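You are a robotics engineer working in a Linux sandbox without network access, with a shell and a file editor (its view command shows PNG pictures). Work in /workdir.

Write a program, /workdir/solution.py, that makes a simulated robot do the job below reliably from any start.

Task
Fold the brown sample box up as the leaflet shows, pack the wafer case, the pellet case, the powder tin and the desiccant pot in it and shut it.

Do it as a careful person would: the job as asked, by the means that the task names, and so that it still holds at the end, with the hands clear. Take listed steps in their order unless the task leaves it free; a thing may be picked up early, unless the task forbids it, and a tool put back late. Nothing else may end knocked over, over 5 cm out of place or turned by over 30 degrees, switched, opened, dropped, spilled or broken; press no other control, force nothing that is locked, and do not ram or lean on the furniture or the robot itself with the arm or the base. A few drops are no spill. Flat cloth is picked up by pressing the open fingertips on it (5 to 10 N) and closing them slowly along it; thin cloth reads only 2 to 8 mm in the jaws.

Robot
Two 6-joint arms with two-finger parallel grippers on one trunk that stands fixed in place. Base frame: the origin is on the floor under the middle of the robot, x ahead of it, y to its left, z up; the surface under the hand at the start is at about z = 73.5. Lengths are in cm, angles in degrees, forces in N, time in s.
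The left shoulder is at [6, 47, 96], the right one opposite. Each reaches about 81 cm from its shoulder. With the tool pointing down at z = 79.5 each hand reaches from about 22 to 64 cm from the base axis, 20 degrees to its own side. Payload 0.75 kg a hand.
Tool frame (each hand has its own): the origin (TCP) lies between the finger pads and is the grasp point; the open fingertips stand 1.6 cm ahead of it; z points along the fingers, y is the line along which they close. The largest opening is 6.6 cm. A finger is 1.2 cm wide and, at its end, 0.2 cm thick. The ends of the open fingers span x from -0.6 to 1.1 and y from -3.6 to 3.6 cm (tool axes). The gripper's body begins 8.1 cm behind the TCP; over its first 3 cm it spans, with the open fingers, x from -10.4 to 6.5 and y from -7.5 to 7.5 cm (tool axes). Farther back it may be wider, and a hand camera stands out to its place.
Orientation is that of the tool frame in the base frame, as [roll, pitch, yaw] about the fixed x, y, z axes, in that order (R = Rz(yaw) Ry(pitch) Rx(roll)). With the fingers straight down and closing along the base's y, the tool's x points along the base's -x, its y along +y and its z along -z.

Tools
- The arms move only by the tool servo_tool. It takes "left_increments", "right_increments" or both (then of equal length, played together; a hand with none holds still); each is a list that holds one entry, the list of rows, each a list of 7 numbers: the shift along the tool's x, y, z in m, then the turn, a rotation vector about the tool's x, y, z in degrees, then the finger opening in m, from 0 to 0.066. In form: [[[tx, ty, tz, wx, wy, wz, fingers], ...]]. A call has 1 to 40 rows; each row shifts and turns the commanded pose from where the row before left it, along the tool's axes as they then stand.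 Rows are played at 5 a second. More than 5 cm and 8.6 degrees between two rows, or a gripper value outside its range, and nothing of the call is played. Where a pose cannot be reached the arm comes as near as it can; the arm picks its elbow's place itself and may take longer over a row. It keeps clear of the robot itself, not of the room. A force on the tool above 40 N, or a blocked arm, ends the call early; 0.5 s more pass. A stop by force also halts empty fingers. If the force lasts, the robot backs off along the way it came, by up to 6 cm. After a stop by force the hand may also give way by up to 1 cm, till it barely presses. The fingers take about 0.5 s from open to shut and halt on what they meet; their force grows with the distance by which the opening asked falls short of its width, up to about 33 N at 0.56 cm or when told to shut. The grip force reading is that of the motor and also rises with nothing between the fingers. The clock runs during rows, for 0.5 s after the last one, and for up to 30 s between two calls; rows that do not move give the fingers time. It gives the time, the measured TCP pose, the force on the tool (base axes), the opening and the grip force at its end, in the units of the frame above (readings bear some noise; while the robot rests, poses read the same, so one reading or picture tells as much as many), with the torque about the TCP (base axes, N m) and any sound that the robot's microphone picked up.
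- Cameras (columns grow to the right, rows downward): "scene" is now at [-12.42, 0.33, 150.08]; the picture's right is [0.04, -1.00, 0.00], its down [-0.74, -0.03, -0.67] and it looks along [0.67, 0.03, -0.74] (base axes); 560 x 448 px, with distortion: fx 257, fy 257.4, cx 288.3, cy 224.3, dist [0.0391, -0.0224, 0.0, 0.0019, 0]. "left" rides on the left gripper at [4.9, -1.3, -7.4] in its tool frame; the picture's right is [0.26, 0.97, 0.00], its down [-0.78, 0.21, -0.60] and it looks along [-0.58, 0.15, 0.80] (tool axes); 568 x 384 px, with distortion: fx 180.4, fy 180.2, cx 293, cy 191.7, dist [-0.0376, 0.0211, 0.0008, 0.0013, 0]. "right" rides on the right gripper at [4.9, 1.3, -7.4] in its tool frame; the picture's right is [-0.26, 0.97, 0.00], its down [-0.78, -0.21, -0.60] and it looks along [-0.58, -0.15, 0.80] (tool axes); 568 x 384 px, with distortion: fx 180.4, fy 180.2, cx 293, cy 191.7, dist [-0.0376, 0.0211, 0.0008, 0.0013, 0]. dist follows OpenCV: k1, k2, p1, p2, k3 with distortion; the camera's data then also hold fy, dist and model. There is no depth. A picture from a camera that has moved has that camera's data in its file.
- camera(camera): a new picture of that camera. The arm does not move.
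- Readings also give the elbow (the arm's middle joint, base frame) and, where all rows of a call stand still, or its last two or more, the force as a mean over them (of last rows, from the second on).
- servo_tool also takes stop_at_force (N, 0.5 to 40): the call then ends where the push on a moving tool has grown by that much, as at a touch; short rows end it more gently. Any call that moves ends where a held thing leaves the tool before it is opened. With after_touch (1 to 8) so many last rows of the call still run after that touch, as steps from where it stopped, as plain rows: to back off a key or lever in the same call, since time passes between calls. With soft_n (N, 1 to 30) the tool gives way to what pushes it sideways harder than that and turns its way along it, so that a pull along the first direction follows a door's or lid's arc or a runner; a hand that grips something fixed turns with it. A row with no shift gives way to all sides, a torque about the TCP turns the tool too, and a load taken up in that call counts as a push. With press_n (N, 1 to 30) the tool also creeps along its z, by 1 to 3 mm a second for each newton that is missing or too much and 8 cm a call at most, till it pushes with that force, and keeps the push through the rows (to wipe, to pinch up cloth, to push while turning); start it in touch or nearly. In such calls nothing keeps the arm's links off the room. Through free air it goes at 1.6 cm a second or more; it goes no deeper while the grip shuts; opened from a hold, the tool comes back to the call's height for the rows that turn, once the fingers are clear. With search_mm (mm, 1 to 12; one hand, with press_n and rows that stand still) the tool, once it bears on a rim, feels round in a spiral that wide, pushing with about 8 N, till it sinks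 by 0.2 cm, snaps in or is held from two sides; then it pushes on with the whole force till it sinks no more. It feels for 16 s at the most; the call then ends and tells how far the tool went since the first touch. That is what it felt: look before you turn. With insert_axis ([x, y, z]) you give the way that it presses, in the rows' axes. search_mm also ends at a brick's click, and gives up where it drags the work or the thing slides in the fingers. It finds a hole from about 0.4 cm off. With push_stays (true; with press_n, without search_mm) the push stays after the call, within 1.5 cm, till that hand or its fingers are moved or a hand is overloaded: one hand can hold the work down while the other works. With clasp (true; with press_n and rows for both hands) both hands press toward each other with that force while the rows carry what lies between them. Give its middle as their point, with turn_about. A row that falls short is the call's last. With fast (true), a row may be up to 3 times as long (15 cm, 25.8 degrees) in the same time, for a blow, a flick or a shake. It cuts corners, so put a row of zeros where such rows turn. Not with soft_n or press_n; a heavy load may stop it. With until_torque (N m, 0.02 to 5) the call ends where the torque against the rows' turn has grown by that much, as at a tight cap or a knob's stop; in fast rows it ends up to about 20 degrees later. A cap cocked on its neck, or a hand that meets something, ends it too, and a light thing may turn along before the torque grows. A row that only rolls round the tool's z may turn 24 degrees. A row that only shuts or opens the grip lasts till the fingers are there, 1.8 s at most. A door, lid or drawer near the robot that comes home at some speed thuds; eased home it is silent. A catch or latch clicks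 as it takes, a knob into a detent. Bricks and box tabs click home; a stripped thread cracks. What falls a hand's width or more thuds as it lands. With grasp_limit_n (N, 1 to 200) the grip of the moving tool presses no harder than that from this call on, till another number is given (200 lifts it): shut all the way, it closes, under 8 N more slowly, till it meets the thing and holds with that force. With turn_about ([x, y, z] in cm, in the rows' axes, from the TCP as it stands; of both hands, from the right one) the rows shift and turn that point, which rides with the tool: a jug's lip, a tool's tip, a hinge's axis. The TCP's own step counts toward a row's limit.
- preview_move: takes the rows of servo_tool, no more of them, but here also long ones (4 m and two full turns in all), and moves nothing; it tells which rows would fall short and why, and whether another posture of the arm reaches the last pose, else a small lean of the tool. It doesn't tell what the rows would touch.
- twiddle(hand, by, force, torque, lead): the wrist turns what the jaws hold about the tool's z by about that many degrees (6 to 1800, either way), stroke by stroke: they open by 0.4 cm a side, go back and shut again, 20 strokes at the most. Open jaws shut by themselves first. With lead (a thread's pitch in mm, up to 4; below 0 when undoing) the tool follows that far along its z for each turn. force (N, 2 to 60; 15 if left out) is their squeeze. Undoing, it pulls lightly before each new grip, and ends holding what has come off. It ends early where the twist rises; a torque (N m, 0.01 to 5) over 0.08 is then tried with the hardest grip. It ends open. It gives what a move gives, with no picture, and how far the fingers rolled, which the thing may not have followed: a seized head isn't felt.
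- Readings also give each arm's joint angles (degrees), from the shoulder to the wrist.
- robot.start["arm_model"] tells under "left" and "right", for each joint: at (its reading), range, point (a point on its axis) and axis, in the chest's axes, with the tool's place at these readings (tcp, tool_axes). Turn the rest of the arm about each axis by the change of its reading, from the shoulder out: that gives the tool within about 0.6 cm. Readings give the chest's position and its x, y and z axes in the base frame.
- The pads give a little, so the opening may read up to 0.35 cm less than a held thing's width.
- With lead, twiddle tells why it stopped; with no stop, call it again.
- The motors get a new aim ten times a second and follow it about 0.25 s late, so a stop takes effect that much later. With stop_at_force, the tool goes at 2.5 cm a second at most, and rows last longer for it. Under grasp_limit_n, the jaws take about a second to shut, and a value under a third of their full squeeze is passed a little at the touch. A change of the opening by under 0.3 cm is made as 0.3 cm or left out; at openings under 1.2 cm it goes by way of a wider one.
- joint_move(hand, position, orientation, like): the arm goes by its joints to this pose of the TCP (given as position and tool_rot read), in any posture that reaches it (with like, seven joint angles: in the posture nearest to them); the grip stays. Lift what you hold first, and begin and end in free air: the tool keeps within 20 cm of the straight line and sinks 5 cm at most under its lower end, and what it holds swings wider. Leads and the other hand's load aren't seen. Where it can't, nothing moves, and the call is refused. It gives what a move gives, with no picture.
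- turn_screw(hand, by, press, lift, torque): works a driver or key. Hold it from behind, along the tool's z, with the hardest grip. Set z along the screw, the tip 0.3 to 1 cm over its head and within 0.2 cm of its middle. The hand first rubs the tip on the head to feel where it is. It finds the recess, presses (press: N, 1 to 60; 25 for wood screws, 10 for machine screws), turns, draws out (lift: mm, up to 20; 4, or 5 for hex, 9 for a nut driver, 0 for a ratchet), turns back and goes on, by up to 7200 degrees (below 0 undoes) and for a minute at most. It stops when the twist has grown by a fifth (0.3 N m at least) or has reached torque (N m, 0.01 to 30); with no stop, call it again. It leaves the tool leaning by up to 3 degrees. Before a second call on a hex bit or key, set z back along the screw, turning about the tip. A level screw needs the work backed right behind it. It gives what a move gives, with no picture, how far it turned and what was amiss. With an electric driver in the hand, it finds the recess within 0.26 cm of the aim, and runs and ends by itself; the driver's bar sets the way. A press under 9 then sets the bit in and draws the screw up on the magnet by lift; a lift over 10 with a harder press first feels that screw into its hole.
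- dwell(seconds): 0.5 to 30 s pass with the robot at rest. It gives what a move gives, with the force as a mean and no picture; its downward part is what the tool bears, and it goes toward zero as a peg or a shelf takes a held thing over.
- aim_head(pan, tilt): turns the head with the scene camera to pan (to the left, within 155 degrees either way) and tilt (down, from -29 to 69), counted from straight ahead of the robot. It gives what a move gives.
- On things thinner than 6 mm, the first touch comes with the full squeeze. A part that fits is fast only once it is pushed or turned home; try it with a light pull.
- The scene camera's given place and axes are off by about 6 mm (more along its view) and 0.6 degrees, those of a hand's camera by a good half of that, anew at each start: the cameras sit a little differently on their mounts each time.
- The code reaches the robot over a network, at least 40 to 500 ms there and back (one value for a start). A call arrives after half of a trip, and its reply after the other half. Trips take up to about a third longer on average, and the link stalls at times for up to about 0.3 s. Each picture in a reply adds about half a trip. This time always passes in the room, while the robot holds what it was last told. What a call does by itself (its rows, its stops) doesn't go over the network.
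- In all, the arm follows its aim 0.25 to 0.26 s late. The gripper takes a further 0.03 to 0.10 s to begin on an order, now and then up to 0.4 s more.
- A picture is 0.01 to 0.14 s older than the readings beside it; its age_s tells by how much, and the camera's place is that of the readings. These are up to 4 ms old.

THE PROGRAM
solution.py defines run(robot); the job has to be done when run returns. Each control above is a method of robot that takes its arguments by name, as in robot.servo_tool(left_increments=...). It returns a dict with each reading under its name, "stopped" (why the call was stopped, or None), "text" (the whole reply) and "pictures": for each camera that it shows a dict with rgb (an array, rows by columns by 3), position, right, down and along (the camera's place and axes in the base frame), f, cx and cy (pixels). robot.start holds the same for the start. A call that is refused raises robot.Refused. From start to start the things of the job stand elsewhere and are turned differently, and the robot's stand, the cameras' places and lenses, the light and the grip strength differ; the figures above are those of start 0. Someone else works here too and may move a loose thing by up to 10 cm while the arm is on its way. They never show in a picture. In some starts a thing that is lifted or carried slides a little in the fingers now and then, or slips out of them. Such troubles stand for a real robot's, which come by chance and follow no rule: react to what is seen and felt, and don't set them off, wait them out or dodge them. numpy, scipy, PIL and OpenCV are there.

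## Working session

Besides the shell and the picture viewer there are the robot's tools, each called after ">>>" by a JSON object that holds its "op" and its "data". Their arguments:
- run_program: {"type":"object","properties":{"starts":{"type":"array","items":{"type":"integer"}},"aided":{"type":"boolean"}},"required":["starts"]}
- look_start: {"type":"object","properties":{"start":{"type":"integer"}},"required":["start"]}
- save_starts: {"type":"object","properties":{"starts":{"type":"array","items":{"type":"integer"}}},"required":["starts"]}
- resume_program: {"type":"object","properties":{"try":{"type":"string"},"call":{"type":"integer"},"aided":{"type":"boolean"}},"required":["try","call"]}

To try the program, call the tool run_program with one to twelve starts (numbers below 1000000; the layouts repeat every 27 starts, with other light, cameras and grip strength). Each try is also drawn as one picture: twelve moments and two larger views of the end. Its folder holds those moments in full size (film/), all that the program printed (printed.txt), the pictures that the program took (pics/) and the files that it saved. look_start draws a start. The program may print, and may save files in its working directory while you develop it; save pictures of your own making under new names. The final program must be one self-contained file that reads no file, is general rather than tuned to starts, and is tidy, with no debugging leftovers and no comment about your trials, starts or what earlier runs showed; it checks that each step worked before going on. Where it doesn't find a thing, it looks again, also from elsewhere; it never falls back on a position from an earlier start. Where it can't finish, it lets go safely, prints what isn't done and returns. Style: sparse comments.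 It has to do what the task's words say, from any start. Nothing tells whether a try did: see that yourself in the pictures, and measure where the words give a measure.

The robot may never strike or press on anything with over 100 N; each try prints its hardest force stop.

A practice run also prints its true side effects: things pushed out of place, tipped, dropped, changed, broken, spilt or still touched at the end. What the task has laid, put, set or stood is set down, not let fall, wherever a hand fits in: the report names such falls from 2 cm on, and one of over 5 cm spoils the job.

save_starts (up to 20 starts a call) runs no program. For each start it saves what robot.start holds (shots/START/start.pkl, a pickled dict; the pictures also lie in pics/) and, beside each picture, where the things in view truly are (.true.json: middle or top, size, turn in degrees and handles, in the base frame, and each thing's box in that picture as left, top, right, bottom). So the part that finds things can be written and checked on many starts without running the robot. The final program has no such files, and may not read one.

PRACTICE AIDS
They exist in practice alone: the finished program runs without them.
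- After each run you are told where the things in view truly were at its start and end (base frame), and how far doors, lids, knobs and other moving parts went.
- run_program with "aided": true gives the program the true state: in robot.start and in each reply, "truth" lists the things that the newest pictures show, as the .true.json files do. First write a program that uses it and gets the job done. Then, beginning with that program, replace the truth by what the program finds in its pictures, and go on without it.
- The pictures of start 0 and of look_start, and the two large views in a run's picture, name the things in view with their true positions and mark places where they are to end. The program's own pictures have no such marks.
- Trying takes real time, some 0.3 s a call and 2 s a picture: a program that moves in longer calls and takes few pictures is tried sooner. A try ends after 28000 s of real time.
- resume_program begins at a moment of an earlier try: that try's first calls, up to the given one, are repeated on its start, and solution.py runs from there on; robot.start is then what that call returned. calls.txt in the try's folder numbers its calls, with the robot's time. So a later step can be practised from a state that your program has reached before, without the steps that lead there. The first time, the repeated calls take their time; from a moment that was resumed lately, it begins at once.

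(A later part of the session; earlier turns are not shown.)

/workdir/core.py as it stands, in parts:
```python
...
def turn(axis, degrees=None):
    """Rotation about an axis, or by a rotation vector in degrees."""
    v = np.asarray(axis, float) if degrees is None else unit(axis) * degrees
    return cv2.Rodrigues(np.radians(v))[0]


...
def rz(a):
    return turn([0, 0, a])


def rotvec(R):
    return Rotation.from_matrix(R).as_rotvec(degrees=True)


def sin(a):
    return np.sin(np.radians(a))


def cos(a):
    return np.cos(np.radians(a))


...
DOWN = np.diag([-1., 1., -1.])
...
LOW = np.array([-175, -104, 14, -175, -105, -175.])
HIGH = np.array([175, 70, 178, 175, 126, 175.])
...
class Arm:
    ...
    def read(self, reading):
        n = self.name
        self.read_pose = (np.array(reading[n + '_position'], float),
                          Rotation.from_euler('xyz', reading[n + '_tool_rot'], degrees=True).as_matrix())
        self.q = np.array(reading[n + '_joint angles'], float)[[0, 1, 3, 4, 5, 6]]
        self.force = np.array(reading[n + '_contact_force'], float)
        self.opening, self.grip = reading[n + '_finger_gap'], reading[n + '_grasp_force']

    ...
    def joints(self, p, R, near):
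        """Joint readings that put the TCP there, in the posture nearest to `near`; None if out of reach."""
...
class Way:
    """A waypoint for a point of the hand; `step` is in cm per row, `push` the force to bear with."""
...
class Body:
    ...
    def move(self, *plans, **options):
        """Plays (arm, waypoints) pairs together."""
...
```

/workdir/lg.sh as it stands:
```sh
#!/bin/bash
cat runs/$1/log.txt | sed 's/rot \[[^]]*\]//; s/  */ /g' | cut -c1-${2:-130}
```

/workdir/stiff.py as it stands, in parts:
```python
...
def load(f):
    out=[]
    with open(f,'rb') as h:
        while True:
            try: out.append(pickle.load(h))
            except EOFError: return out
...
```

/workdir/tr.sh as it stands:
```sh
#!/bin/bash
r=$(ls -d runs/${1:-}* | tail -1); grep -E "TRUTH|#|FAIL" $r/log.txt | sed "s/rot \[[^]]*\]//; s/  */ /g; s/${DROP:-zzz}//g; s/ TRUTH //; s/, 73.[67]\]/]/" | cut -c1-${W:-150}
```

>>> {"op": "run_program", "data": {"starts": [10,23], "aided": true}}

```text
start 10: the program ran to its end; ended at 115 s after 52 calls; force stops 1, the hardest at 40 N; side effects: none; picture: runs/023_start10/film.png
truly, at the start (base frame, cm): brown sample box middle [48.3, -6.6, 73.6], turned 1.0 degrees; wafer case middle [42.9, 32.0, 74.4], turned -160.0 degrees; brown sample box inside top [48.3, -6.5, 73.8], turned 1.0 degrees; pellet case middle [57.0, 41.1, 74.4], turned -23.0 degrees; powder tin middle [52.6, -29.8, 74.5], turned -125.0 degrees; desiccant pot middle [44.6, -43.2, 74.5], turned -157.0 degrees; brown sample box left side middle [37.7, -6.9, 73.6], turned to -0.0 degrees (shut 90.0, open 0.0); brown sample box left front ear middle [38.0, -17.1, 73.6], turned to -0.0 degrees (shut 90.0, open 0.0); brown sample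 box left lid wing middle [38.3, 13.1, 73.6], turned to 0.0 degrees (shut 90.0, open 0.0); brown sample box left back ear middle [37.5, 3.1, 73.6], turned to 0.0 degrees (shut 90.0, open 0.0); brown sample box front wall middle [48.5, -16.7, 73.6], turned to -0.0 degrees (shut 90.0, open 0.0); brown sample box lid middle [47.8, 13.0, 73.6], turned to 0.0 degrees (shut 90.0, open 0.0); brown sample box wall top middle [48.6, -19.5, 73.6], turned to -0.0 degrees (shut 90.0, open 0.0); brown sample box back wall middle [48.1, 3.4, 73.6], turned to -0.0 degrees (shut 90.0, open 0.0); brown sample box inner wall middle [48.7, -22.2, 73.6], turned to 0.0 degrees (shut 90.0, open 0.0); brown sample box lid flap middle [47.6, 22.1, 73.6], turned to 0.0 degrees (shut 90.0, open 0.0)
truly, at the end (base frame, cm): brown sample box middle [42.5, -3.9, 73.7], turned -4.0 degrees; wafer case middle [42.9, 32.0, 74.4], turned -160.0 degrees; brown sample box inside top [42.6, -3.7, 73.8], turned -4.0 degrees; pellet case middle [57.0, 41.1, 74.4], turned -23.0 degrees; powder tin middle [52.6, -29.8, 74.5], turned -125.0 degrees; desiccant pot middle [44.6, -43.2, 74.5], turned -157.0 degrees; brown sample box front wall middle [41.8, -13.9, 73.7], turned to 0.1 degrees (shut 90.0, open 0.0); brown sample box wall top middle [41.6, -16.7, 73.7], turned to -0.0 degrees (shut 90.0, open 0.0); brown sample box left front ear middle [31.3, -13.3, 74.2], turned to 0.2 degrees (shut 90.0, open 0.0); brown sample box inner wall middle [41.4, -19.4, 73.7], turned to -0.0 degrees (shut 90.0, open 0.0); brown sample box left side middle [32.1, -3.1, 74.2], turned to 12.0 degrees (shut 90.0, open 0.0); brown sample box back wall middle [43.3, 6.2, 73.7], turned to -0.0 degrees (shut 90.0, open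 0.0); brown sample box lid middle [44.0, 15.7, 73.7], turned to -0.0 degrees (shut 90.0, open 0.0); brown sample box right front ear middle [51.0, -14.7, 75.9], turned to -11.5 degrees (shut 90.0, open 0.0); brown sample box right side middle [51.2, -4.5, 76.0], turned to 77.7 degrees (shut 90.0, open 0.0); brown sample box right back ear middle [52.4, 5.4, 75.9], turned to -11.5 degrees (shut 90.0, open 0.0)
truly, parts that move: brown sample box left side turns from 90 (shut) to 0 (open) degrees: -0 at the start, -0 to 35.2 on the way, 12 at the end; brown sample box left front ear turns from 90 (shut) to 0 (open) degrees: -0 at the start, -0 to 0.2 on the way, 0.2 at the end; brown sample box left lid wing turns from 90 (shut) to 0 (open) degrees: 0 at the start, 0 to 0.3 on the way, 0.3 at the end; brown sample box left back ear turns from 90 (shut) to 0 (open) degrees: 0 at the start, 0 to 0.1 on the way, 0.1 at the end; brown sample box front wall turns from 90 (shut) to 0 (open) degrees: -0 at the start, -0 to 0.4 on the way, 0.1 at the end; brown sample box lid turns from 90 (shut) to 0 (open) degrees: 0 at the start, -0.2 to 0 on the way, -0 at the end; brown sample box wall top turns from 90 (shut) to 0 (open) degrees: -0 at the start, -0 to -0 on the way, -0 at the end; brown sample box back wall turns from 90 (shut) to 0 (open) degrees: -0 at the start, -0 to 0.2 on the way, -0 at the end
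FAILED a move was stopped: stopped in row 23 (right hand): the force on the tool passed its limit at 40 N (the readings are from after the stop); the commanded pose is now the measured one

start 23: the program ran to its end; ended at 225 s after 119 calls; force stops 1, the hardest at 40 N; side effects: courier box roll is still touched; courier box lid is still touched; picture: runs/023_start23/film.png
truly, at the start (base frame, cm): brown sample box middle [45.5, -1.0, 73.6], turned 0.0 degrees; wafer case middle [44.1, 40.0, 74.4], turned 31.0 degrees; brown sample box inside top [45.5, -0.8, 73.8], turned 0.0 degrees; pellet case middle [54.7, 34.2, 74.4], turned 41.0 degrees; powder tin middle [68.0, -25.0, 74.5], turned -76.0 degrees; desiccant pot middle [51.2, -26.5, 74.5], turned 132.0 degrees; brown sample box left front ear middle [35.0, -11.3, 73.6], turned to -0.0 degrees (shut 90.0, open 0.0); brown sample box left side middle [35.0, -1.1, 73.6], turned to -0.0 degrees (shut 90.0, open 0.0); brown sample box left lid wing middle [35.9, 18.9, 73.6], turned to 0.0 degrees (shut 90.0, open 0.0); brown sample box front wall middle [45.6, -11.1, 73.6], turned to -0.0 degrees (shut 90.0, open 0.0); brown sample box wall top middle [45.6, -13.8, 73.6], turned to -0.0 degrees (shut 90.0, open 0.0); brown sample box lid middle [45.4, 18.6, 73.6], turned to 0.0 degrees (shut 90.0, open 0.0); brown sample box inner wall middle [45.6, -16.5, 73.6], turned to 0.0 degrees (shut 90.0, open 0.0); brown sample box left back ear middle [34.9, 9.0, 73.6], turned to 0.0 degrees (shut 90.0, open 0.0); brown sample box lid flap middle [45.4, 27.7, 73.6], turned to 0.0 degrees (shut 90.0, open 0.0); brown sample box back wall middle [45.5, 9.1, 73.6], turned to -0.0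 degrees (shut 90.0, open 0.0)
truly, at the end (base frame, cm): brown sample box middle [40.1, -4.8, 73.7], turned 0.0 degrees; wafer case middle [44.1, 40.0, 74.4], turned 31.0 degrees; brown sample box inside top [40.1, -4.7, 73.8], turned 0.0 degrees; pellet case middle [54.7, 34.2, 74.4], turned 41.0 degrees; powder tin middle [68.0, -25.0, 74.5], turned -76.0 degrees; desiccant pot middle [51.2, -26.5, 74.5], turned 132.0 degrees; brown sample box lid middle [40.0, 14.8, 73.6], turned to 0.0 degrees (shut 90.0, open 0.0); brown sample box left front ear middle [29.6, -15.1, 74.1], turned to -1.6 degrees (shut 90.0, open 0.0); brown sample box left lid wing middle [30.5, 15.1, 73.7], turned to 0.4 degrees (shut 90.0, open 0.0); brown sample box wall top middle [40.1, -17.7, 73.7], turned to 0.4 degrees (shut 90.0, open 0.0); brown sample box inner wall middle [40.1, -20.4, 73.7], turned to 0.6 degrees (shut 90.0, open 0.0); brown sample box lid flap middle [40.0, 23.9, 73.7], turned to 0.2 degrees (shut 90.0, open 0.0); brown sample box front wall middle [40.1, -14.9, 73.7], turned to -0.2 degrees (shut 90.0, open 0.0); brown sample box back wall middle [40.0, 5.2, 73.6], turned to 0.0 degrees (shut 90.0, open 0.0); brown sample box right lid wing middle [49.5, 15.1, 73.7], turned to 0.1 degrees (shut 90.0, open 0.0); brown sample box left back ear middle [29.5, 5.2, 74.2], turned to 0.1 degrees (shut 90.0, open 0.0)
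truly, parts that move: brown sample box left front ear turns from 90 (shut) to 0 (open) degrees: -0 at the start, -1.6 to -0 on the way, -1.6 at the end; brown sample box left side turns from 90 (shut) to 0 (open) degrees: -0 at the start, -0 to 35.7 on the way, 12.6 at the end; brown sample box left lid wing turns from 90 (shut) to 0 (open) degrees: 0 at the start, 0 to 0.4 on the way, 0.4 at the end; brown sample box front wall turns from 90 (shut) to 0 (open) degrees: -0 at the start, -0.2 to 0.2 on the way, -0.2 at the end; brown sample box wall top turns from 90 (shut) to 0 (open) degrees: -0 at the start, -0 to 0.4 on the way, 0.4 at the end; brown sample box lid turns from 90 (shut) to 0 (open) degrees: 0 at the start, -0.1 to 0.1 on the way, 0 at the end; brown sample box inner wall turns from 90 (shut) to 0 (open) degrees: 0 at the start, 0 to 0.6 on the way, 0.6 at the end; brown sample box left back ear turns from 90 (shut) to 0 (open) degrees: 0 at the start, 0 to 0.1 on the way, 0.1 at the end
FAILED a move was stopped: stopped in row 9 (right hand): the force on the tool passed its limit at 40 N (the readings are from after the stop); the commanded pose is now the measured one
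```

```bash
cd /workdir; ./lg.sh 023_start10 150 | tail -42; echo; W=110 ./tr.sh 023_start23
```

```text
38.0 r aim [ 52.13 -12.34 2.57] err [-0.38 0.13 -0.22] push [0. 0. 0.] F [-3. -2. -3.] gap 6.34 0.0
 TRUTH _started [41.7, -5.9, 73.6] -4.0 0 Rside=9
43.0 r aim [ 50.95 -12.06 0.23] err [ 0.23 -0. -0.16] push [ -3. 0. -20.] F [11. 6. 19.] gap 6.6 0.2
44.5 r aim [ 51.07 -12.07 0.18] err [ 0.28 -0.15 -0.22] push [ -2. 0. -20.] F [-0. -3. 8.] gap 6.31 2.3
45.9 r aim [ 51.21 -12.08 0.11] err [ 0.04 -0.1 -0.05] push [ -2. 0. -20.] F [ 6. 2. 14.] gap 5.92 1.9
47.5 r aim [ 51.41 -12.09 0.04] err [-0.18 -0.1 -0.03] push [ -2. 0. -20.] F [ 9. 5. 16.] gap 5.87 8.7
49.8 r aim [ 51.18 -12.08 1.2 ] err [-0.14 -0.18 -0.16] push [ 0. 0. -20.] F [ 0. 0. 12.] gap 4.69 4.7
 TRUTH pinched False [41.3, -5.8, 73.6] -5.0 0 Rside=33
52.3 r aim [ 52.15 -12.14 2.58] err [-0.18 0.11 -0.1 ] push [0. 0. 0.] F [-2. -3. -2.] gap 6.27 0.2
 TRUTH _started [41.0, -5.7, 73.6] -5.0 0 Rside=15
57.2 r aim [ 50.14 -12.02 0.23] err [ 0.16 0.04 -0.13] push [ -3. 0. -20.] F [ 2. -1. 19.] gap 6.6 1.0
58.7 r aim [ 50.26 -12.03 0.18] err [ 0.23 -0.03 -0.19] push [ -2. 0. -20.] F [12. 7. 12.] gap 6.27 1.9
60.2 r aim [ 50.42 -12.05 0.11] err [-0.02 -0.03 -0.07] push [ -2. 0. -20.] F [10. 5. 14.] gap 5.76 0.0
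61.7 r aim [ 50.68 -12.07 0.04] err [-0.34 -0.04 -0.05] push [ -2. 0. -20.] F [ 6. 4. 17.] gap 5.63 6.6
63.9 r aim [ 50.46 -12.05 1.15] err [-0.3 -0.09 -0.07] push [ 0. 0. -20.] F [ 2. 4. 14.] gap 4.69 4.8
 TRUTH pinched False [40.6, -5.6, 73.6] -5.0 0 Rside=39
66.6 r aim [ 51.45 -12.14 2.62] err [-0.27 0.1 -0.29] push [0. 0. 0.] F [-2. -2. -3.] gap 5.98 0.1
 TRUTH _started [40.4, -5.5, 73.7] -6.0 0 Rside=17
69.3 r aim [ 50.71 -12.62 7. ] err [ 0.03 -0.05 -0.09] push [0. 0. 0.] F [-11. -5. 1.] gap 5.98 0.0
73.0 l aim [38.93 -0.32 0.35] err [-0.05 0.06 -0.09] push [ 0. 0. -18.] F [ 3. -6. 16.] gap 0.0 17.3
80.2 r aim [ 42.61 -10.26 2.18] err [ 0.45 -0.02 0.5 ] push [ -5. 1. -13.] F [ 9. 1. 18.] gap 4.07 0.3
 TRUTH swept [40.2, -5.6, 73.6] -6.0 0 Rbear=-26 Rfear=-26 Rside=146
83.5 r aim [ 48.08 -10.83 8.71] err [-0.14 0.02 -0.64] push [0. 0. 0.] F [ 0. 1. -4.] gap 4.05 0.0
 TRUTH _far side [40.2, -5.6, 73.6] -7.0 0 Rbear=-12 Rfear=-12 Rside=78
# STAGE fold_side(-1) call 37
86.4 l aim [41.91 8.3 10. ] err [ 0.01 0.13 -0.34] push [0. 0. 0.] F [ 7. -6. -4.] gap 0.0 16.9
91.2 r aim [29.94 -9.88 0.23] err [ 0.37 -0.69 -0.41] push [ 3. -0. -20.] F [ 2. 3. 16.] gap 6.58 0.7
92.6 r aim [29.81 -9.87 0.18] err [ 0.59 -0.71 -0.3 ] push [ 2. -0. -20.] F [ 0. -2. 16.] gap 6.45 6.2
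94.7 r aim [30.06 -9.9 1.58] err [ 0.52 -0.61 -0.29] push [ 0. 0. -20.] F [-2. -6. 18.] gap 5.92 6.3
 TRUTH pinched True [40.8, -5.6, 73.6] -5.0 0 Lside=32 Rbear=-12
97.3 r aim [29.01 -9.77 2.46] err [ 0.03 0.06 -0.16] push [0. 0. 0.] F [ 7. 7. -3.] gap 6.6 0.1
 TRUTH _started [41.2, -5.3, 73.6] -5.0 0 Lside=12 Rbear=-12
99.8 r aim [ 29.72 -10.32 7. ] err [-0.04 0.1 0.04] push [0. 0. 0.] F [ 2. 8. -3.] gap 6.6 0.0
103.5 l aim [43.63 -0.49 0.35] err [-0.11 0.12 -0.16] push [ 0. 0. -18.] F [ 4. -4. 19.] gap 0.0 17.2
104.9 r # right hand out of reach, approached as far as the arm can: row 3 (row 3: the arm would meet the robot's body; short by 0.5 cm and 0.0 degree
 TRUTH swept [41.2, -5.3, 73.6] -5.0 0 Lside=12 Rbear=-12 Rside=78
106.5 r # right hand out of reach, approached as far as the arm can: row 1 (row 1: the arm would meet the robot's body; short by 1.7 cm and 0.0 degree
 TRUTH _near side [41.2, -5.3, 73.6] -5.0 0 Lside=12 Rbear=-12 Rside=78
# STAGE fold_ears() call 50
109.5 l aim [42.51 9.64 10. ] err [ 0.1 -0.07 -0.17] push [0. 0. 0.] F [ 7. -4. -3.] gap 0.0 17.5
114.9 r # stops so far: 1, the hardest at 40 N | stopped in row 23 (right hand): the force on the tool passed its limit at 40 N (the readings are from
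FAILED a move was stopped: stopped in row 23 (right hand): the force on the tool passed its limit at 40 N (the readings are from after the stop); the 

[45.5, -1.0] 0.0 0
# STAGE drag() call 0
_dragged [42.7, -5.9] -4.0 0
_dragged [41.9, -6.3] -5.0 0
# STAGE fold_side(1) call 6
pinched False [42.1, -6.2] -5.0 0
_started [42.1, -6.1] -4.0 0
pinched False [42.1, -6.0] -5.0 0 Rside=9
_started [42.0, -6.0] -5.0 0 Rside=9
pinched True [41.5, -5.8] -5.0 0 Rside=29
_started [41.3, -5.7] -5.0 0 Rside=14
swept [41.1, -5.8] -6.0 0 Rbear=-22 Rfear=-22 Rside=145
_far side [41.1, -5.8] -6.0 0 Rbear=-9 Rfear=-9 Rside=76
# STAGE fold_side(-1) call 37
pinched True [41.6, -5.8] -5.0 0 Lside=36 Rbear=-9
_started [41.9, -5.6] -5.0 0 Lside=13 Rbear=-9
93.7 r # right hand out of reach, approached as far as the arm can: row 2 (row 2: the arm would meet the robot
swept [41.9, -5.6] -5.0 0 Lside=13 Rbear=-9 Rside=76
95.7 r # right hand out of reach, approached as far as the arm can: row 6 (row 6: the arm would meet the robot
_near side [41.9, -5.6] -5.0 0 Lside=13 Rbear=-9 Rfear=-9 Rside=76
# STAGE fold_ears() call 50
far back ear [41.0, -5.9] -11.0 0 Lside=13 Rbear=4 Rfear=-9 Rside=105
near back ear [39.8, -5.1] -1.0 0 Lside=13 Rbear=2 Rfear=-9 Rside=76
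_back ears [39.8, -5.0] -1.0 0 Lside=13 Rbear=2 Rside=76
far front ear [39.7, -5.0] -1.0 0 Lside=13 Rbear=2 Rfear=-9 Rside=76
151.2 r # right hand out of reach, approached as far as the arm can: row 8 (row 8: the arm would meet the robo
near front ear [39.7, -5.0] -1.0 0 Lside=13 Rbear=2 Rfear=-9 Rside=76
154.9 r # right hand out of reach, approached as far as the arm can: row 4 (row 4: the arm would meet the robo
_front ears [39.7, -5.0] -1.0 0 Lside=13 Rbear=2 Rfear=-9 Rside=76
# STAGE raise_front() call 72
pinched False [39.7, -5.0] -1.0 0 Lside=13 Rbear=2 Rside=76
_started [39.7, -5.0] 0.0 0 Lside=13 Rbear=2 Rside=76
pinched False [39.7, -4.9] 0.0 0 Lside=13 Rbear=2 Rside=76
_started [39.7, -4.9] 0.0 0 Lside=13 Rbear=2 Rside=76
pinched False [39.7, -4.9] 0.0 0 Lside=13 Rbear=2 Rside=76
_started [39.7, -4.9] 0.0 0 Lside=13 Rbear=2 Rside=76
200.4 r # right hand out of reach, approached as far as the arm can: row 18 (row 18: the arm can't take that p
up [39.7, -4.9] 0.0 0 Lside=13 Rbear=2 Rside=76
_half [39.7, -4.9] 0.0 0 Lside=13 Rbear=2 Rfear=-9 Rside=76
# STAGE roll_front() call 103
up2 [39.7, -4.9] 0.0 0 Lside=13 Rbear=2 Rside=76
open [39.7, -4.9] 0.0 0 Lside=13 Rbear=2 Rside=76
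211.8 r # right hand out of reach, approached as far as the arm can: row 2 (row 2: joint 4 at its end (1 is at
a [39.7, -4.9] 0.0 0 Lside=13 Rbear=2 Rside=76
213.4 r # right hand out of reach, approached as far as the arm can: row 1 (row 1: joint 4 at its end (1 is at
b [39.7, -4.9] 0.0 0 Lside=13 Rbear=2 Rside=76
214.4 r # right hand out of reach, approached as far as the arm can: row 1 (row 1: joint 4 at its end (1 is at
c [39.7, -4.9] 0.0 0 Lside=13 Rbear=2 Rside=76
215.8 r # right hand out of reach, approached as far as the arm can: row 3 (row 3: joint 4 at its end (1 is at
d [39.7, -4.9] 0.0 0 Lside=13 Rbear=2 Rside=76
217.9 r # right hand out of reach, approached as far as the arm can: row 4 (row 4: the arm can't take that pos
_front [39.7, -4.9] 0.0 0 Lside=13 Rbear=2 Rside=76
# STAGE shift(41.5,-13,2) call 117
224.9 r # stops so far: 1, the hardest at 40 N | stopped in row 9 (right hand): the force on the tool passed i
FAILED a move was stopped: stopped in row 9 (right hand): the force on the tool passed its limit at 40 N (the 
```

```bash
cd /workdir && grep -v " l " runs/023_start23/log.txt | sed 's/  */ /g; s/push \[[^]]*\]//' | cut -c1-150 | sed -n '8,36p'; grep -v " l " runs/023_start10/log.txt | sed 's/  */ /g; s/push \[[^]]*\]//' | cut -c1-150 | sed -n '9,18p'; grep -h "out of reach" runs/023_start23/log.txt | head -3 | cut -c1-260
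```

```text
 TRUTH _dragged [41.9, -6.3, 73.7] -5.0 0
# STAGE fold_side(1) call 6
26.4 r aim [ 51.04 -12.62 0.23] err [ 0.06 -0.11 -0.48] rot [0.1 0.1 0. ]  F [ 8. 4. 17.] gap 6.6 0.0
27.6 r aim [ 51.16 -12.63 0.18] err [ 0.05 -0.12 -0.44] rot [-0.2 0.2 0.6]  F [ 9. 5. 10.] gap 6.22 2.0
28.9 r aim [ 51.35 -12.65 0.1 ] err [-0.15 -0.27 -0.46] rot [-0.4 0.7 -0. ]  F [ 4. -1. 13.] gap 5.88 0.0
30.1 r aim [ 51.52 -12.66 0.04] err [-0.31 -0.19 -0.3 ] rot [-0.4 0.9 -0. ]  F [ 6. 3. 15.] gap 5.84 8.0
31.9 r aim [ 51.29 -12.64 1.19] err [-0.63 -0.21 -0.43] rot [-0.7 1.4 0.3]  F [3. 4. 6.] gap 4.67 0.0
 TRUTH pinched False [42.1, -6.2, 73.6] -5.0 0
33.9 r aim [ 52.26 -12.73 2.58] err [-0.39 0.14 -0.31] rot [-0.2 0.8 0.5]  F [-0. -1. -4.] gap 6.25 0.0
 TRUTH _started [42.1, -6.1, 73.7] -4.0 0
38.3 r aim [ 51.35 -12.26 0.23] err [-0.06 0.01 -0.5 ] rot [0.1 0.1 0.3]  F [ 6. 2. 18.] gap 6.6 1.9
39.8 r aim [ 51.47 -12.27 0.18] err [-0.05 -0.08 -0.46] rot [-0.2 0.2 0.8]  F [ 8. 5. 11.] gap 6.18 1.7
41.0 r aim [ 51.68 -12.28 0.1 ] err [-0.23 -0.07 -0.39] rot [-0.3 0.6 0.4]  F [ 9. 7. 13.] gap 5.86 0.1
42.2 r aim [ 51.84 -12.29 0.04] err [-0.41 -0.14 -0.27] rot [-0.3 0.8 0.3]  F [-3. -5. 16.] gap 5.81 10.5
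44.5 r aim [ 51.61 -12.28 1.18] err [-0.64 -0.14 -0.44] rot [-0.5 1.1 0.6]  F [-3. -2. 12.] gap 4.24 0.1
 TRUTH pinched False [42.1, -6.0, 73.6] -5.0 0 Rside=9
46.5 r aim [ 52.58 -12.35 2.59] err [-0.33 0.18 -0.28] rot [0.1 0.7 0.3]  F [-2. -2. -4.] gap 6.19 0.1
 TRUTH _started [42.0, -6.0, 73.7] -5.0 0 Rside=9
50.9 r aim [ 51.14 -12.32 0.23] err [-0.02 0.03 -0.44] rot [0.1 0.3 0.2]  F [ 7. 2. 18.] gap 6.6 0.7
52.1 r aim [ 51.26 -12.33 0.18] err [ 0.05 -0.1 -0.45] rot [-0.2 0.1 0.7]  F [7. 4. 9.] gap 6.2 2.7
53.4 r aim [ 51.46 -12.35 0.1 ] err [-0.21 -0.11 -0.48] rot [-0.3 0.7 0.3]  F [ 7. 4. 13.] gap 5.86 0.0
55.1 r aim [ 51.63 -12.36 0.04] err [-0.4 -0.13 -0.36] rot [-0.3 1.1 0.2]  F [ 4. 2. 16.] gap 5.75 8.5
57.5 r aim [ 51.41 -12.34 1.17] err [-0.24 -0.19 -0.34] rot [-0.1 0.7 0.1]  F [ 4. 4. 12.] gap 4.52 10.5
 TRUTH pinched True [41.5, -5.8, 73.7] -5.0 0 Rside=29
59.5 r aim [ 52.4 -12.43 2.6 ] err [-0.33 0.25 -0.25] rot [0.1 0.7 0.6]  F [-1. -1. -4.] gap 6.11 0.0
 TRUTH _started [41.3, -5.7, 73.7] -5.0 0 Rside=14
61.7 r aim [ 51.74 -12.64 7. ] err [-0.05 -0.03 -0.21] rot [-0.2 0.1 0.2]  F [-9. -4. 2.] gap 6.11 0.1
72.0 r aim [ 43.6 -10.42 2.18] err [ 0.16 -0.06 0.3 ] rot [0.1 0.1 0.1]  F [ 7. 0. 18.] gap 4.0 0.5
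 TRUTH swept [41.1, -5.8, 73.6] -6.0 0 Rbear=-22 Rfear=-22 Rside=145
# STAGE fold_side(1) call 6
28.4 r aim [ 50.95 -12.26 0.23] err [ 0.37 -0.17 -0.16] rot [-0.2 -0.7 -0. ]  F [ 8. 2. 20.] gap 6.6 0.1
29.9 r aim [ 51.07 -12.27 0.18] err [ 0.39 -0.24 -0.16] rot [-0.2 -0.6 0.1]  F [13. 7. 11.] gap 6.31 1.7
31.4 r aim [ 51.21 -12.28 0.11] err [ 0.11 -0.22 -0.09] rot [-0.2 0.3 0.1]  F [ 7. 3. 15.] gap 5.94 2.3
32.9 r aim [ 51.4 -12.29 0.04] err [-0.14 -0.17 0.03] rot [-0.5 0.5 0.1]  F [ 8. 4. 17.] gap 5.92 8.6
35.5 r aim [ 51.17 -12.28 1.21] err [-0.54 -0.09 -0.25] rot [-0.6 0.8 0.5]  F [ 0. 2. 16.] gap 4.4 0.1
 TRUTH pinched False [41.8, -6.0, 73.6] -4.0 0 Rside=9
38.0 r aim [ 52.13 -12.34 2.57] err [-0.38 0.13 -0.22] rot [-0.4 0.4 0.4]  F [-3. -2. -3.] gap 6.34 0.0
 TRUTH _started [41.7, -5.9, 73.6] -4.0 0 Rside=9
43.0 r aim [ 50.95 -12.06 0.23] err [ 0.23 -0. -0.16] rot [-0.1 -0.6 0.2]  F [11. 6. 19.] gap 6.6 0.2
93.7 r # right hand out of reach, approached as far as the arm can: row 2 (row 2: the arm would meet the robot's body; short by 1.7 cm and 2.0 degrees) aim [38.84 -9.85  1.85] err [-9.25  0.27  3.08] rot [-11.2 -17.6  -2.1] push [  5.  -0. -13.] F [1. 1. 3.] g
95.7 r # right hand out of reach, approached as far as the arm can: row 6 (row 6: the arm would meet the robot's body; short by 1.2 cm and 0.0 degrees) aim [33.37 -9.37  8.45] err [-8.23  1.65 -1.57] rot [-10.1 -18.3  -0.9] push [0. 0. 0.] F [ 2.  5. -3.] gap 
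151.2 r # right hand out of reach, approached as far as the arm can: row 8 (row 8: the arm would meet the robot's body; short by 3.3 cm and 1.0 degrees) aim [32.94 -8.6   3.4 ] err [-8.48 -4.45  2.52] rot [-13.6 -23.6  -4.5] push [0. 0. 0.] F [ 1.  5. -3.] gap
```

```bash
cd /workdir && cat > exp12.py <<'E'

import pickle,re
def run(robot):
    B=Body(robot); a=B.right; rng=np.random.default_rng(0); out=[]
    B.move((B.left,[Way([35,45,100],DOWN)]),(a,[Way([38,-15,92],DOWN)]))
    p0,R0=a.sent
    while len(out)<260:
        yaw=rng.uniform(-110,110); d=rng.uniform(0,360); t=rng.uniform(0,45)
        R=turn([cos(d),sin(d),0],t)@rz(yaw)@DOWN; p=np.array([40,rng.uniform(-30,0),rng.uniform(74.5,84)])
        q=a.joints(p,R,a.aim)
        if q is None or (q<LOW+5).any() or (q>HIGH-5).any() or q[4]<15: continue
        g=rng.choice([0,.04,.066])
        rows=[[*(R0.T@(p-p0)/100),*rotvec(R0.T@R),g]]+[[*(R.T@[-.01,0,0]),0,0,0,g]]*28
        try: o=robot.preview_move(right_increments=[[[float(x) for x in r] for r in rows]])
        except robot.Refused as e: print(e); break
        out.append((p,R,g,o['text']))
        if len(out)<3: print(o['text'][:700]); print([k for k in o])
    pickle.dump(out,open('prev.pkl','wb'))
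E
cat core.py exp12.py > solution.py; python3 -m py_compile solution.py
```

```text
(no output)
```

>>> {"op": "run_program", "data": {"starts": [10], "aided": true}}

```text
start 10: the program ran to its end; ended at 92 s after 261 calls; force stops 0; side effects: none; picture: runs/024_start10/film.png
truly, at the start (base frame, cm): brown sample box middle [48.3, -6.6, 73.6], turned 1.0 degrees; wafer case middle [42.9, 32.0, 74.4], turned -160.0 degrees; brown sample box inside top [48.3, -6.5, 73.8], turned 1.0 degrees; pellet case middle [57.0, 41.1, 74.4], turned -23.0 degrees; powder tin middle [52.6, -29.8, 74.5], turned -125.0 degrees; desiccant pot middle [44.6, -43.2, 74.5], turned -157.0 degrees; brown sample box left side middle [37.7, -6.9, 73.6], turned to -0.0 degrees (shut 90.0, open 0.0); brown sample box left front ear middle [38.0, -17.1, 73.6], turned to -0.0 degrees (shut 90.0, open 0.0); brown sample box left lid wing middle [38.3, 13.1, 73.6], turned to 0.0 degrees (shut 90.0, open 0.0); brown sample box left back ear middle [37.5, 3.1, 73.6], turned to 0.0 degrees (shut 90.0, open 0.0); brown sample box front wall middle [48.5, -16.7, 73.6], turned to -0.0 degrees (shut 90.0, open 0.0); brown sample box lid middle [47.8, 13.0, 73.6], turned to 0.0 degrees (shut 90.0, open 0.0); brown sample box wall top middle [48.6, -19.5, 73.6], turned to -0.0 degrees (shut 90.0, open 0.0); brown sample box back wall middle [48.1, 3.4, 73.6], turned to -0.0 degrees (shut 90.0, open 0.0); brown sample box inner wall middle [48.7, -22.2, 73.6], turned to 0.0 degrees (shut 90.0, open 0.0); brown sample box lid flap middle [47.6, 22.1, 73.6], turned to 0.0 degrees (shut 90.0, open 0.0)
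truly, at the end (base frame, cm): brown sample box middle [48.3, -6.6, 73.6], turned 1.0 degrees; wafer case middle [42.9, 32.0, 74.4], turned -160.0 degrees; brown sample box inside top [48.3, -6.5, 73.8], turned 1.0 degrees; pellet case middle [57.0, 41.1, 74.4], turned -23.0 degrees; powder tin middle [52.6, -29.8, 74.5], turned -125.0 degrees; desiccant pot middle [44.6, -43.2, 74.5], turned -157.0 degrees; brown sample box left front ear middle [38.0, -17.1, 73.6], turned to -0.0 degrees (shut 90.0, open 0.0); brown sample box left side middle [37.7, -6.9, 73.6], turned to -0.0 degrees (shut 90.0, open 0.0); brown sample box front wall middle [48.5, -16.7, 73.6], turned to -0.0 degrees (shut 90.0, open 0.0); brown sample box wall top middle [48.6, -19.5, 73.6], turned to -0.0 degrees (shut 90.0, open 0.0); brown sample box inner wall middle [48.7, -22.2, 73.6], turned to 0.0 degrees (shut 90.0, open 0.0); brown sample box left back ear middle [37.5, 3.1, 73.6], turned to 0.0 degrees (shut 90.0, open 0.0); brown sample box back wall middle [48.1, 3.4, 73.6], turned to -0.0 degrees (shut 90.0, open 0.0); brown sample box right front ear middle [59.1, -16.6, 73.6], turned to -0.0 degrees (shut 90.0, open 0.0); brown sample box right side middle [58.9, -6.4, 73.6], turned to -0.0 degrees (shut 90.0, open 0.0); brown sample box right back ear middle [58.6, 3.6, 73.6], turned to 0.0 degrees (shut 90.0, open 0.0)
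truly, parts that move: brown sample box left side turns from 90 (shut) to 0 (open) degrees: -0 at the start, -0 to -0 on the way, -0 at the end; brown sample box left front ear turns from 90 (shut) to 0 (open) degrees: -0 at the start, -0 to -0 on the way, -0 at the end; brown sample box left lid wing turns from 90 (shut) to 0 (open) degrees: 0 at the start, 0 to 0 on the way, 0 at the end; brown sample box left back ear turns from 90 (shut) to 0 (open) degrees: 0 at the start, 0 to 0 on the way, 0 at the end; brown sample box front wall turns from 90 (shut) to 0 (open) degrees: -0 at the start, -0 to -0 on the way, -0 at the end; brown sample box lid turns from 90 (shut) to 0 (open) degrees: 0 at the start, 0 to 0 on the way, 0 at the end; brown sample box wall top turns from 90 (shut) to 0 (open) degrees: -0 at the start, -0 to -0 on the way, -0 at the end; brown sample box back wall turns from 90 (shut) to 0 (open) degrees: -0 at the start, -0 to -0 on the way, -0 at the end
right hand would fall short: row 21, 22, 23, 24, 25, 26, 27, 28, 29 (row 21: the arm would meet the robot's body; short by 1.0 cm and 0.0 degrees; no clear posture reaches the last pose from here)
['stopped', 'text', 'right hand would fall short', 'truth', 'pictures']
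right hand would fall short: row 20, 21, 22, 23, 24, 25, 26, 27, 28, 29 (row 20: the arm would meet the robot's body; short by 1.3 cm and 0.0 degrees; no clear posture reaches the last pose from here)
['stopped', 'text', 'right hand would fall short', 'truth', 'pictures']
```

```bash
cd /workdir && cat > pv.py <<'E'
exec(open('core.py').read())
import pickle,re
from scipy.optimize import least_squares
np.set_printoptions(precision=2,suppress=True,linewidth=200)
D=pickle.load(open('runs/024_start10/prev.pkl','rb')); S=[]; other={}
for p,R,g,t in D:
    m=re.search(r'\(row (\d+): ([^;]*); short by ([\d.]+) cm',t)
    if not m: other['none']=other.get('none',0)+1; continue
    if 'body' not in m[2]: other[m[2][:30]]=other.get(m[2][:30],0)+1; continue
    S.append((p-[int(m[1])-1.5,0,0],R,g))
print(len(S),other)
P=np.array([s[0] for s in S]); Rs=np.array([s[1] for s in S])
def box(lo,hi,n=6):
    g=np.array(np.meshgrid(*[np.linspace(a,b,n) for a,b in zip(lo,hi)])).reshape(3,-1).T; return g
def clear(v):
    X,Z0,Z1=v[:3]
    pts=np.vstack([box((-v[3],-v[4],-v[5]),(v[3],v[4],-7.7),7),box((2.4,-.7,-9.7),(6.5,3.3,-7.3),3),box((-v[6],-v[7],-v[8]),(-2,v[7],-8.5),5),box((-3,-3,-22),(3,3,-10),5),box((-.5,-2,-7),(1,2,1.6),4)])
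    W=P[:,None]+np.einsum('nij,kj->nki',Rs,pts)
    d=np.hypot(np.maximum(W[...,0]-X,0),np.maximum(np.maximum(W[...,2]-Z1,Z0-W[...,2]),0))
    return d.min(1)-v[9]
v0=np.array([16,78,83,2,7.5,10.5,10.4,2.5,13,2.])
r=least_squares(lambda v:np.r_[clear(v),.1*(v-v0)],v0,loss='soft_l1',f_scale=.5); e=clear(r.x); print(r.x,e.std(),np.percentile(e,[0,5,25,50,75,95,100]))
for i in np.argsort(-np.abs(e))[:8]: print(P[i],Rs[i][:,2],Rs[i][:,0],e[i].round(1))
E
python3 pv.py
```

```text
255 {'joint 6 at its end (1 is at th': 5}
[20.65 78.   86.64  2.22  7.62 10.5  10.4   2.5  13.    0.  ] 0.0022876715055135046 [-0.   -0.   -0.   -0.   -0.   -0.    0.03]
[ 21.5  -29.24  76.26] [-0.66 -0.1  -0.74] [-0.39 -0.8   0.46] 0.0
[ 23.5  -13.15  80.17] [ 0.07  0.14 -0.99] [-0.41  0.91  0.1 ] 0.0
[ 23.5  -25.76  80.87] [ 0.15  0.12 -0.98] [-0.57 -0.8  -0.19] 0.0
[ 21.5  -26.47  76.62] [-0.64  0.15 -0.75] [-0.03  0.97  0.22] 0.0
[ 21.5  -18.49  83.97] [ 0.37 -0.28 -0.89] [-0.77 -0.63 -0.12] -0.0
[ 26.5  -18.33  75.78] [ 0.42 -0.3  -0.86] [-0.73 -0.67 -0.12] -0.0
[23.5  -8.11 76.17] [ 0.02  0.02 -1.  ] [0.33 0.94 0.02] -0.0
[ 20.5  -29.5   82.23] [-0.03 -0.   -1.  ] [-0.86 -0.5   0.03] -0.0
```

```bash
cd /workdir && cat >> pv.py <<'E'
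def clear(v):
    X,Z0,Z1=v[:3]
    pts=np.vstack([box((-v[3],-v[4],-v[5]),(v[3],v[4],-7.7),7),box((2.4,-.7,-9.7),(6.5,3.3,-7.3),3),box((-v[6],-v[7],-v[8]),(-2,v[7],-8.5),5),box((-3,-3,-22),(3,3,-10),5),box((-.5,-2,-7),(1,2,1.6),4)])
    W=P[:,None]+np.einsum('nij,kj->nki',Rs,pts)
    a,b=W[...,0]-X,np.maximum(W[...,2]-Z1,Z0-W[...,2])
    d=np.hypot(np.maximum(a,0),np.maximum(b,0))+np.minimum(np.maximum(a,b),0)
    return d.min(1)-v[9]
print()
for v0 in ([16,78,83,2,7.5,10.5,10.4,2.5,13,2.],[17,60,83,2,7.5,10.5,10.4,2.5,13,1.],[17,60,100,2,7.5,10.5,10.4,2.5,13,1.]):
    v0=np.array(v0); r=least_squares(lambda v:np.r_[clear(v),.1*(v-v0)],v0,loss='soft_l1',f_scale=.5); e=clear(r.x); print(r.x,e.std(),np.percentile(e,[0,5,25,50,75,95,100]))
    for i in np.argsort(-np.abs(e))[:3]: print(P[i],Rs[i][:,2],Rs[i][:,0],e[i].round(1))
E
python3 pv.py | tail -13
```

```text
[11.63 76.39 80.02  2.31  5.65  0.61 -2.23  8.12  6.7   5.43] 0.6122220908380807 [-2.45 -0.98 -0.34  0.01  0.37  0.89  2.06]
[ 15.5  -16.47  82.83] [-0.59  0.01 -0.81] [-0.08  0.99  0.07] -2.4
[ 14.5  -26.9   83.97] [-0.39 -0.21 -0.9 ] [ 0.1  -0.98  0.18] -2.3
[15.5  -4.12 83.5 ] [-0.56  0.25 -0.79] [ 0.04 -0.94 -0.33] -2.2
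[19.5  61.47 82.6   1.49  4.64  1.08 -0.78  6.78  6.17 -0.8 ] 0.6668061661707426 [-2.23 -1.34 -0.44  0.02  0.4   0.86  1.5 ]
[23.5  -2.8  74.63] [ 0.04  0.52 -0.85] [-0.73 -0.56 -0.38] -2.2
[ 26.5  -12.41  75.6 ] [ 0.43 -0.28 -0.86] [-0.74 -0.65 -0.16] -1.9
[ 26.5  -18.33  75.78] [ 0.42 -0.3  -0.86] [-0.73 -0.67 -0.12] -1.8
[19.13 60.   86.32  2.21  5.99  1.   -1.78  7.95 15.58 -2.41] 0.6005842698766454 [-2.17 -0.93 -0.42  0.01  0.39  0.84  1.94]
[ 29.5  -20.93  74.99] [ 0.64  0.07 -0.77] [-0.01 -0.99 -0.1 ] -2.2
[ 15.5  -16.47  82.83] [-0.59  0.01 -0.81] [-0.08  0.99  0.07] -2.0
[ 21.5  -26.64  81.81] [-0.67 -0.07 -0.74] [-0.15 -0.96  0.23] 1.9
```

```bash
cd /workdir && cat > pv2.py <<'E'
exec(open('pv.py').read().split('def box')[0])
rng=np.random.default_rng(1); best=None
def clear(v,n):
    C=v[2:].reshape(n,4); W=P[:,None]+np.einsum('nij,kj->nki',Rs,C[:,:3]); a,b=W[...,0]-v[0],W[...,2]-v[1]
    return (np.hypot(np.maximum(a,0),np.maximum(b,0))+np.minimum(np.maximum(a,b),0)-C[:,3]).min(1)
for k in range(30):
    C=np.array([[0,5,-9,3],[0,-5,-9,3],[4,1,-9,3],[-7,0,-11,3],[0,0,-18,4],[0,3,0,2],[0,-3,0,2]])+rng.normal(0,1.5,(7,4))
    v0=np.r_[17,rng.uniform(78,90),C.ravel()]; r=least_squares(lambda v:np.r_[clear(v,7),.03*(v-v0)],v0,loss='soft_l1',f_scale=.5)
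    if best is None or r.cost<best.cost: best=r
e=clear(best.x,7); print(best.x[:2],best.x[2:].reshape(7,4),e.std(),np.percentile(e,[0,5,25,50,75,95,100]))
t=np.degrees(np.arcsin(Rs[:,0,2]))
for lo in range(-40,45,10):
    m=(t>=lo)&(t<lo+10)&(P[:,2]<79); print(lo,np.sort(P[m,0]))
E
python3 pv2.py
```

```text
255 {'joint 6 at its end (1 is at th': 5}
[15.09 82.32] [[ -0.19   2.92  -8.1    7.07]
 [  0.01  -3.44  -6.62   6.11]
 [  7.91   1.45  -7.64   1.06]
 [ -4.28  -0.9  -13.31   3.93]
 [  1.09   0.32 -17.5    5.83]
 [  0.06   3.52  -1.14   4.08]
 [  0.8   -4.09   0.47   2.77]] 0.44013463007028814 [-1.31 -0.71 -0.29  0.01  0.27  0.8   1.21]
-40 [20.5 20.5 21.5 21.5 21.5 21.5]
-30 [18.5 19.5 20.5 21.5]
-20 [19.5 20.5 20.5 21.5 21.5 21.5 22.5 22.5 22.5 22.5 22.5 23.5]
-10 [20.5 21.5 22.5 22.5 22.5 22.5 22.5 22.5 23.5 23.5 23.5 23.5 23.5 23.5 23.5 23.5 23.5 23.5 23.5 23.5 23.5 23.5 23.5 23.5 24.5 24.5 24.5]
0 [22.5 22.5 22.5 23.5 23.5 23.5 23.5 23.5 23.5 23.5 23.5 23.5 23.5 23.5 23.5 23.5 23.5 23.5 23.5 24.5 24.5 24.5 24.5 24.5 24.5 24.5 24.5 24.5 25.5 25.5 25.5 26.5 26.5]
10 [24.5 24.5 24.5 24.5 25.5 25.5 25.5 25.5 26.5 26.5 26.5 26.5 26.5 27.5]
20 [26.5 26.5 26.5 26.5 26.5 27.5 27.5 27.5 27.5 27.5 28.5 28.5]
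30 [27.5 28.5 29.5 29.5]
40 []
```

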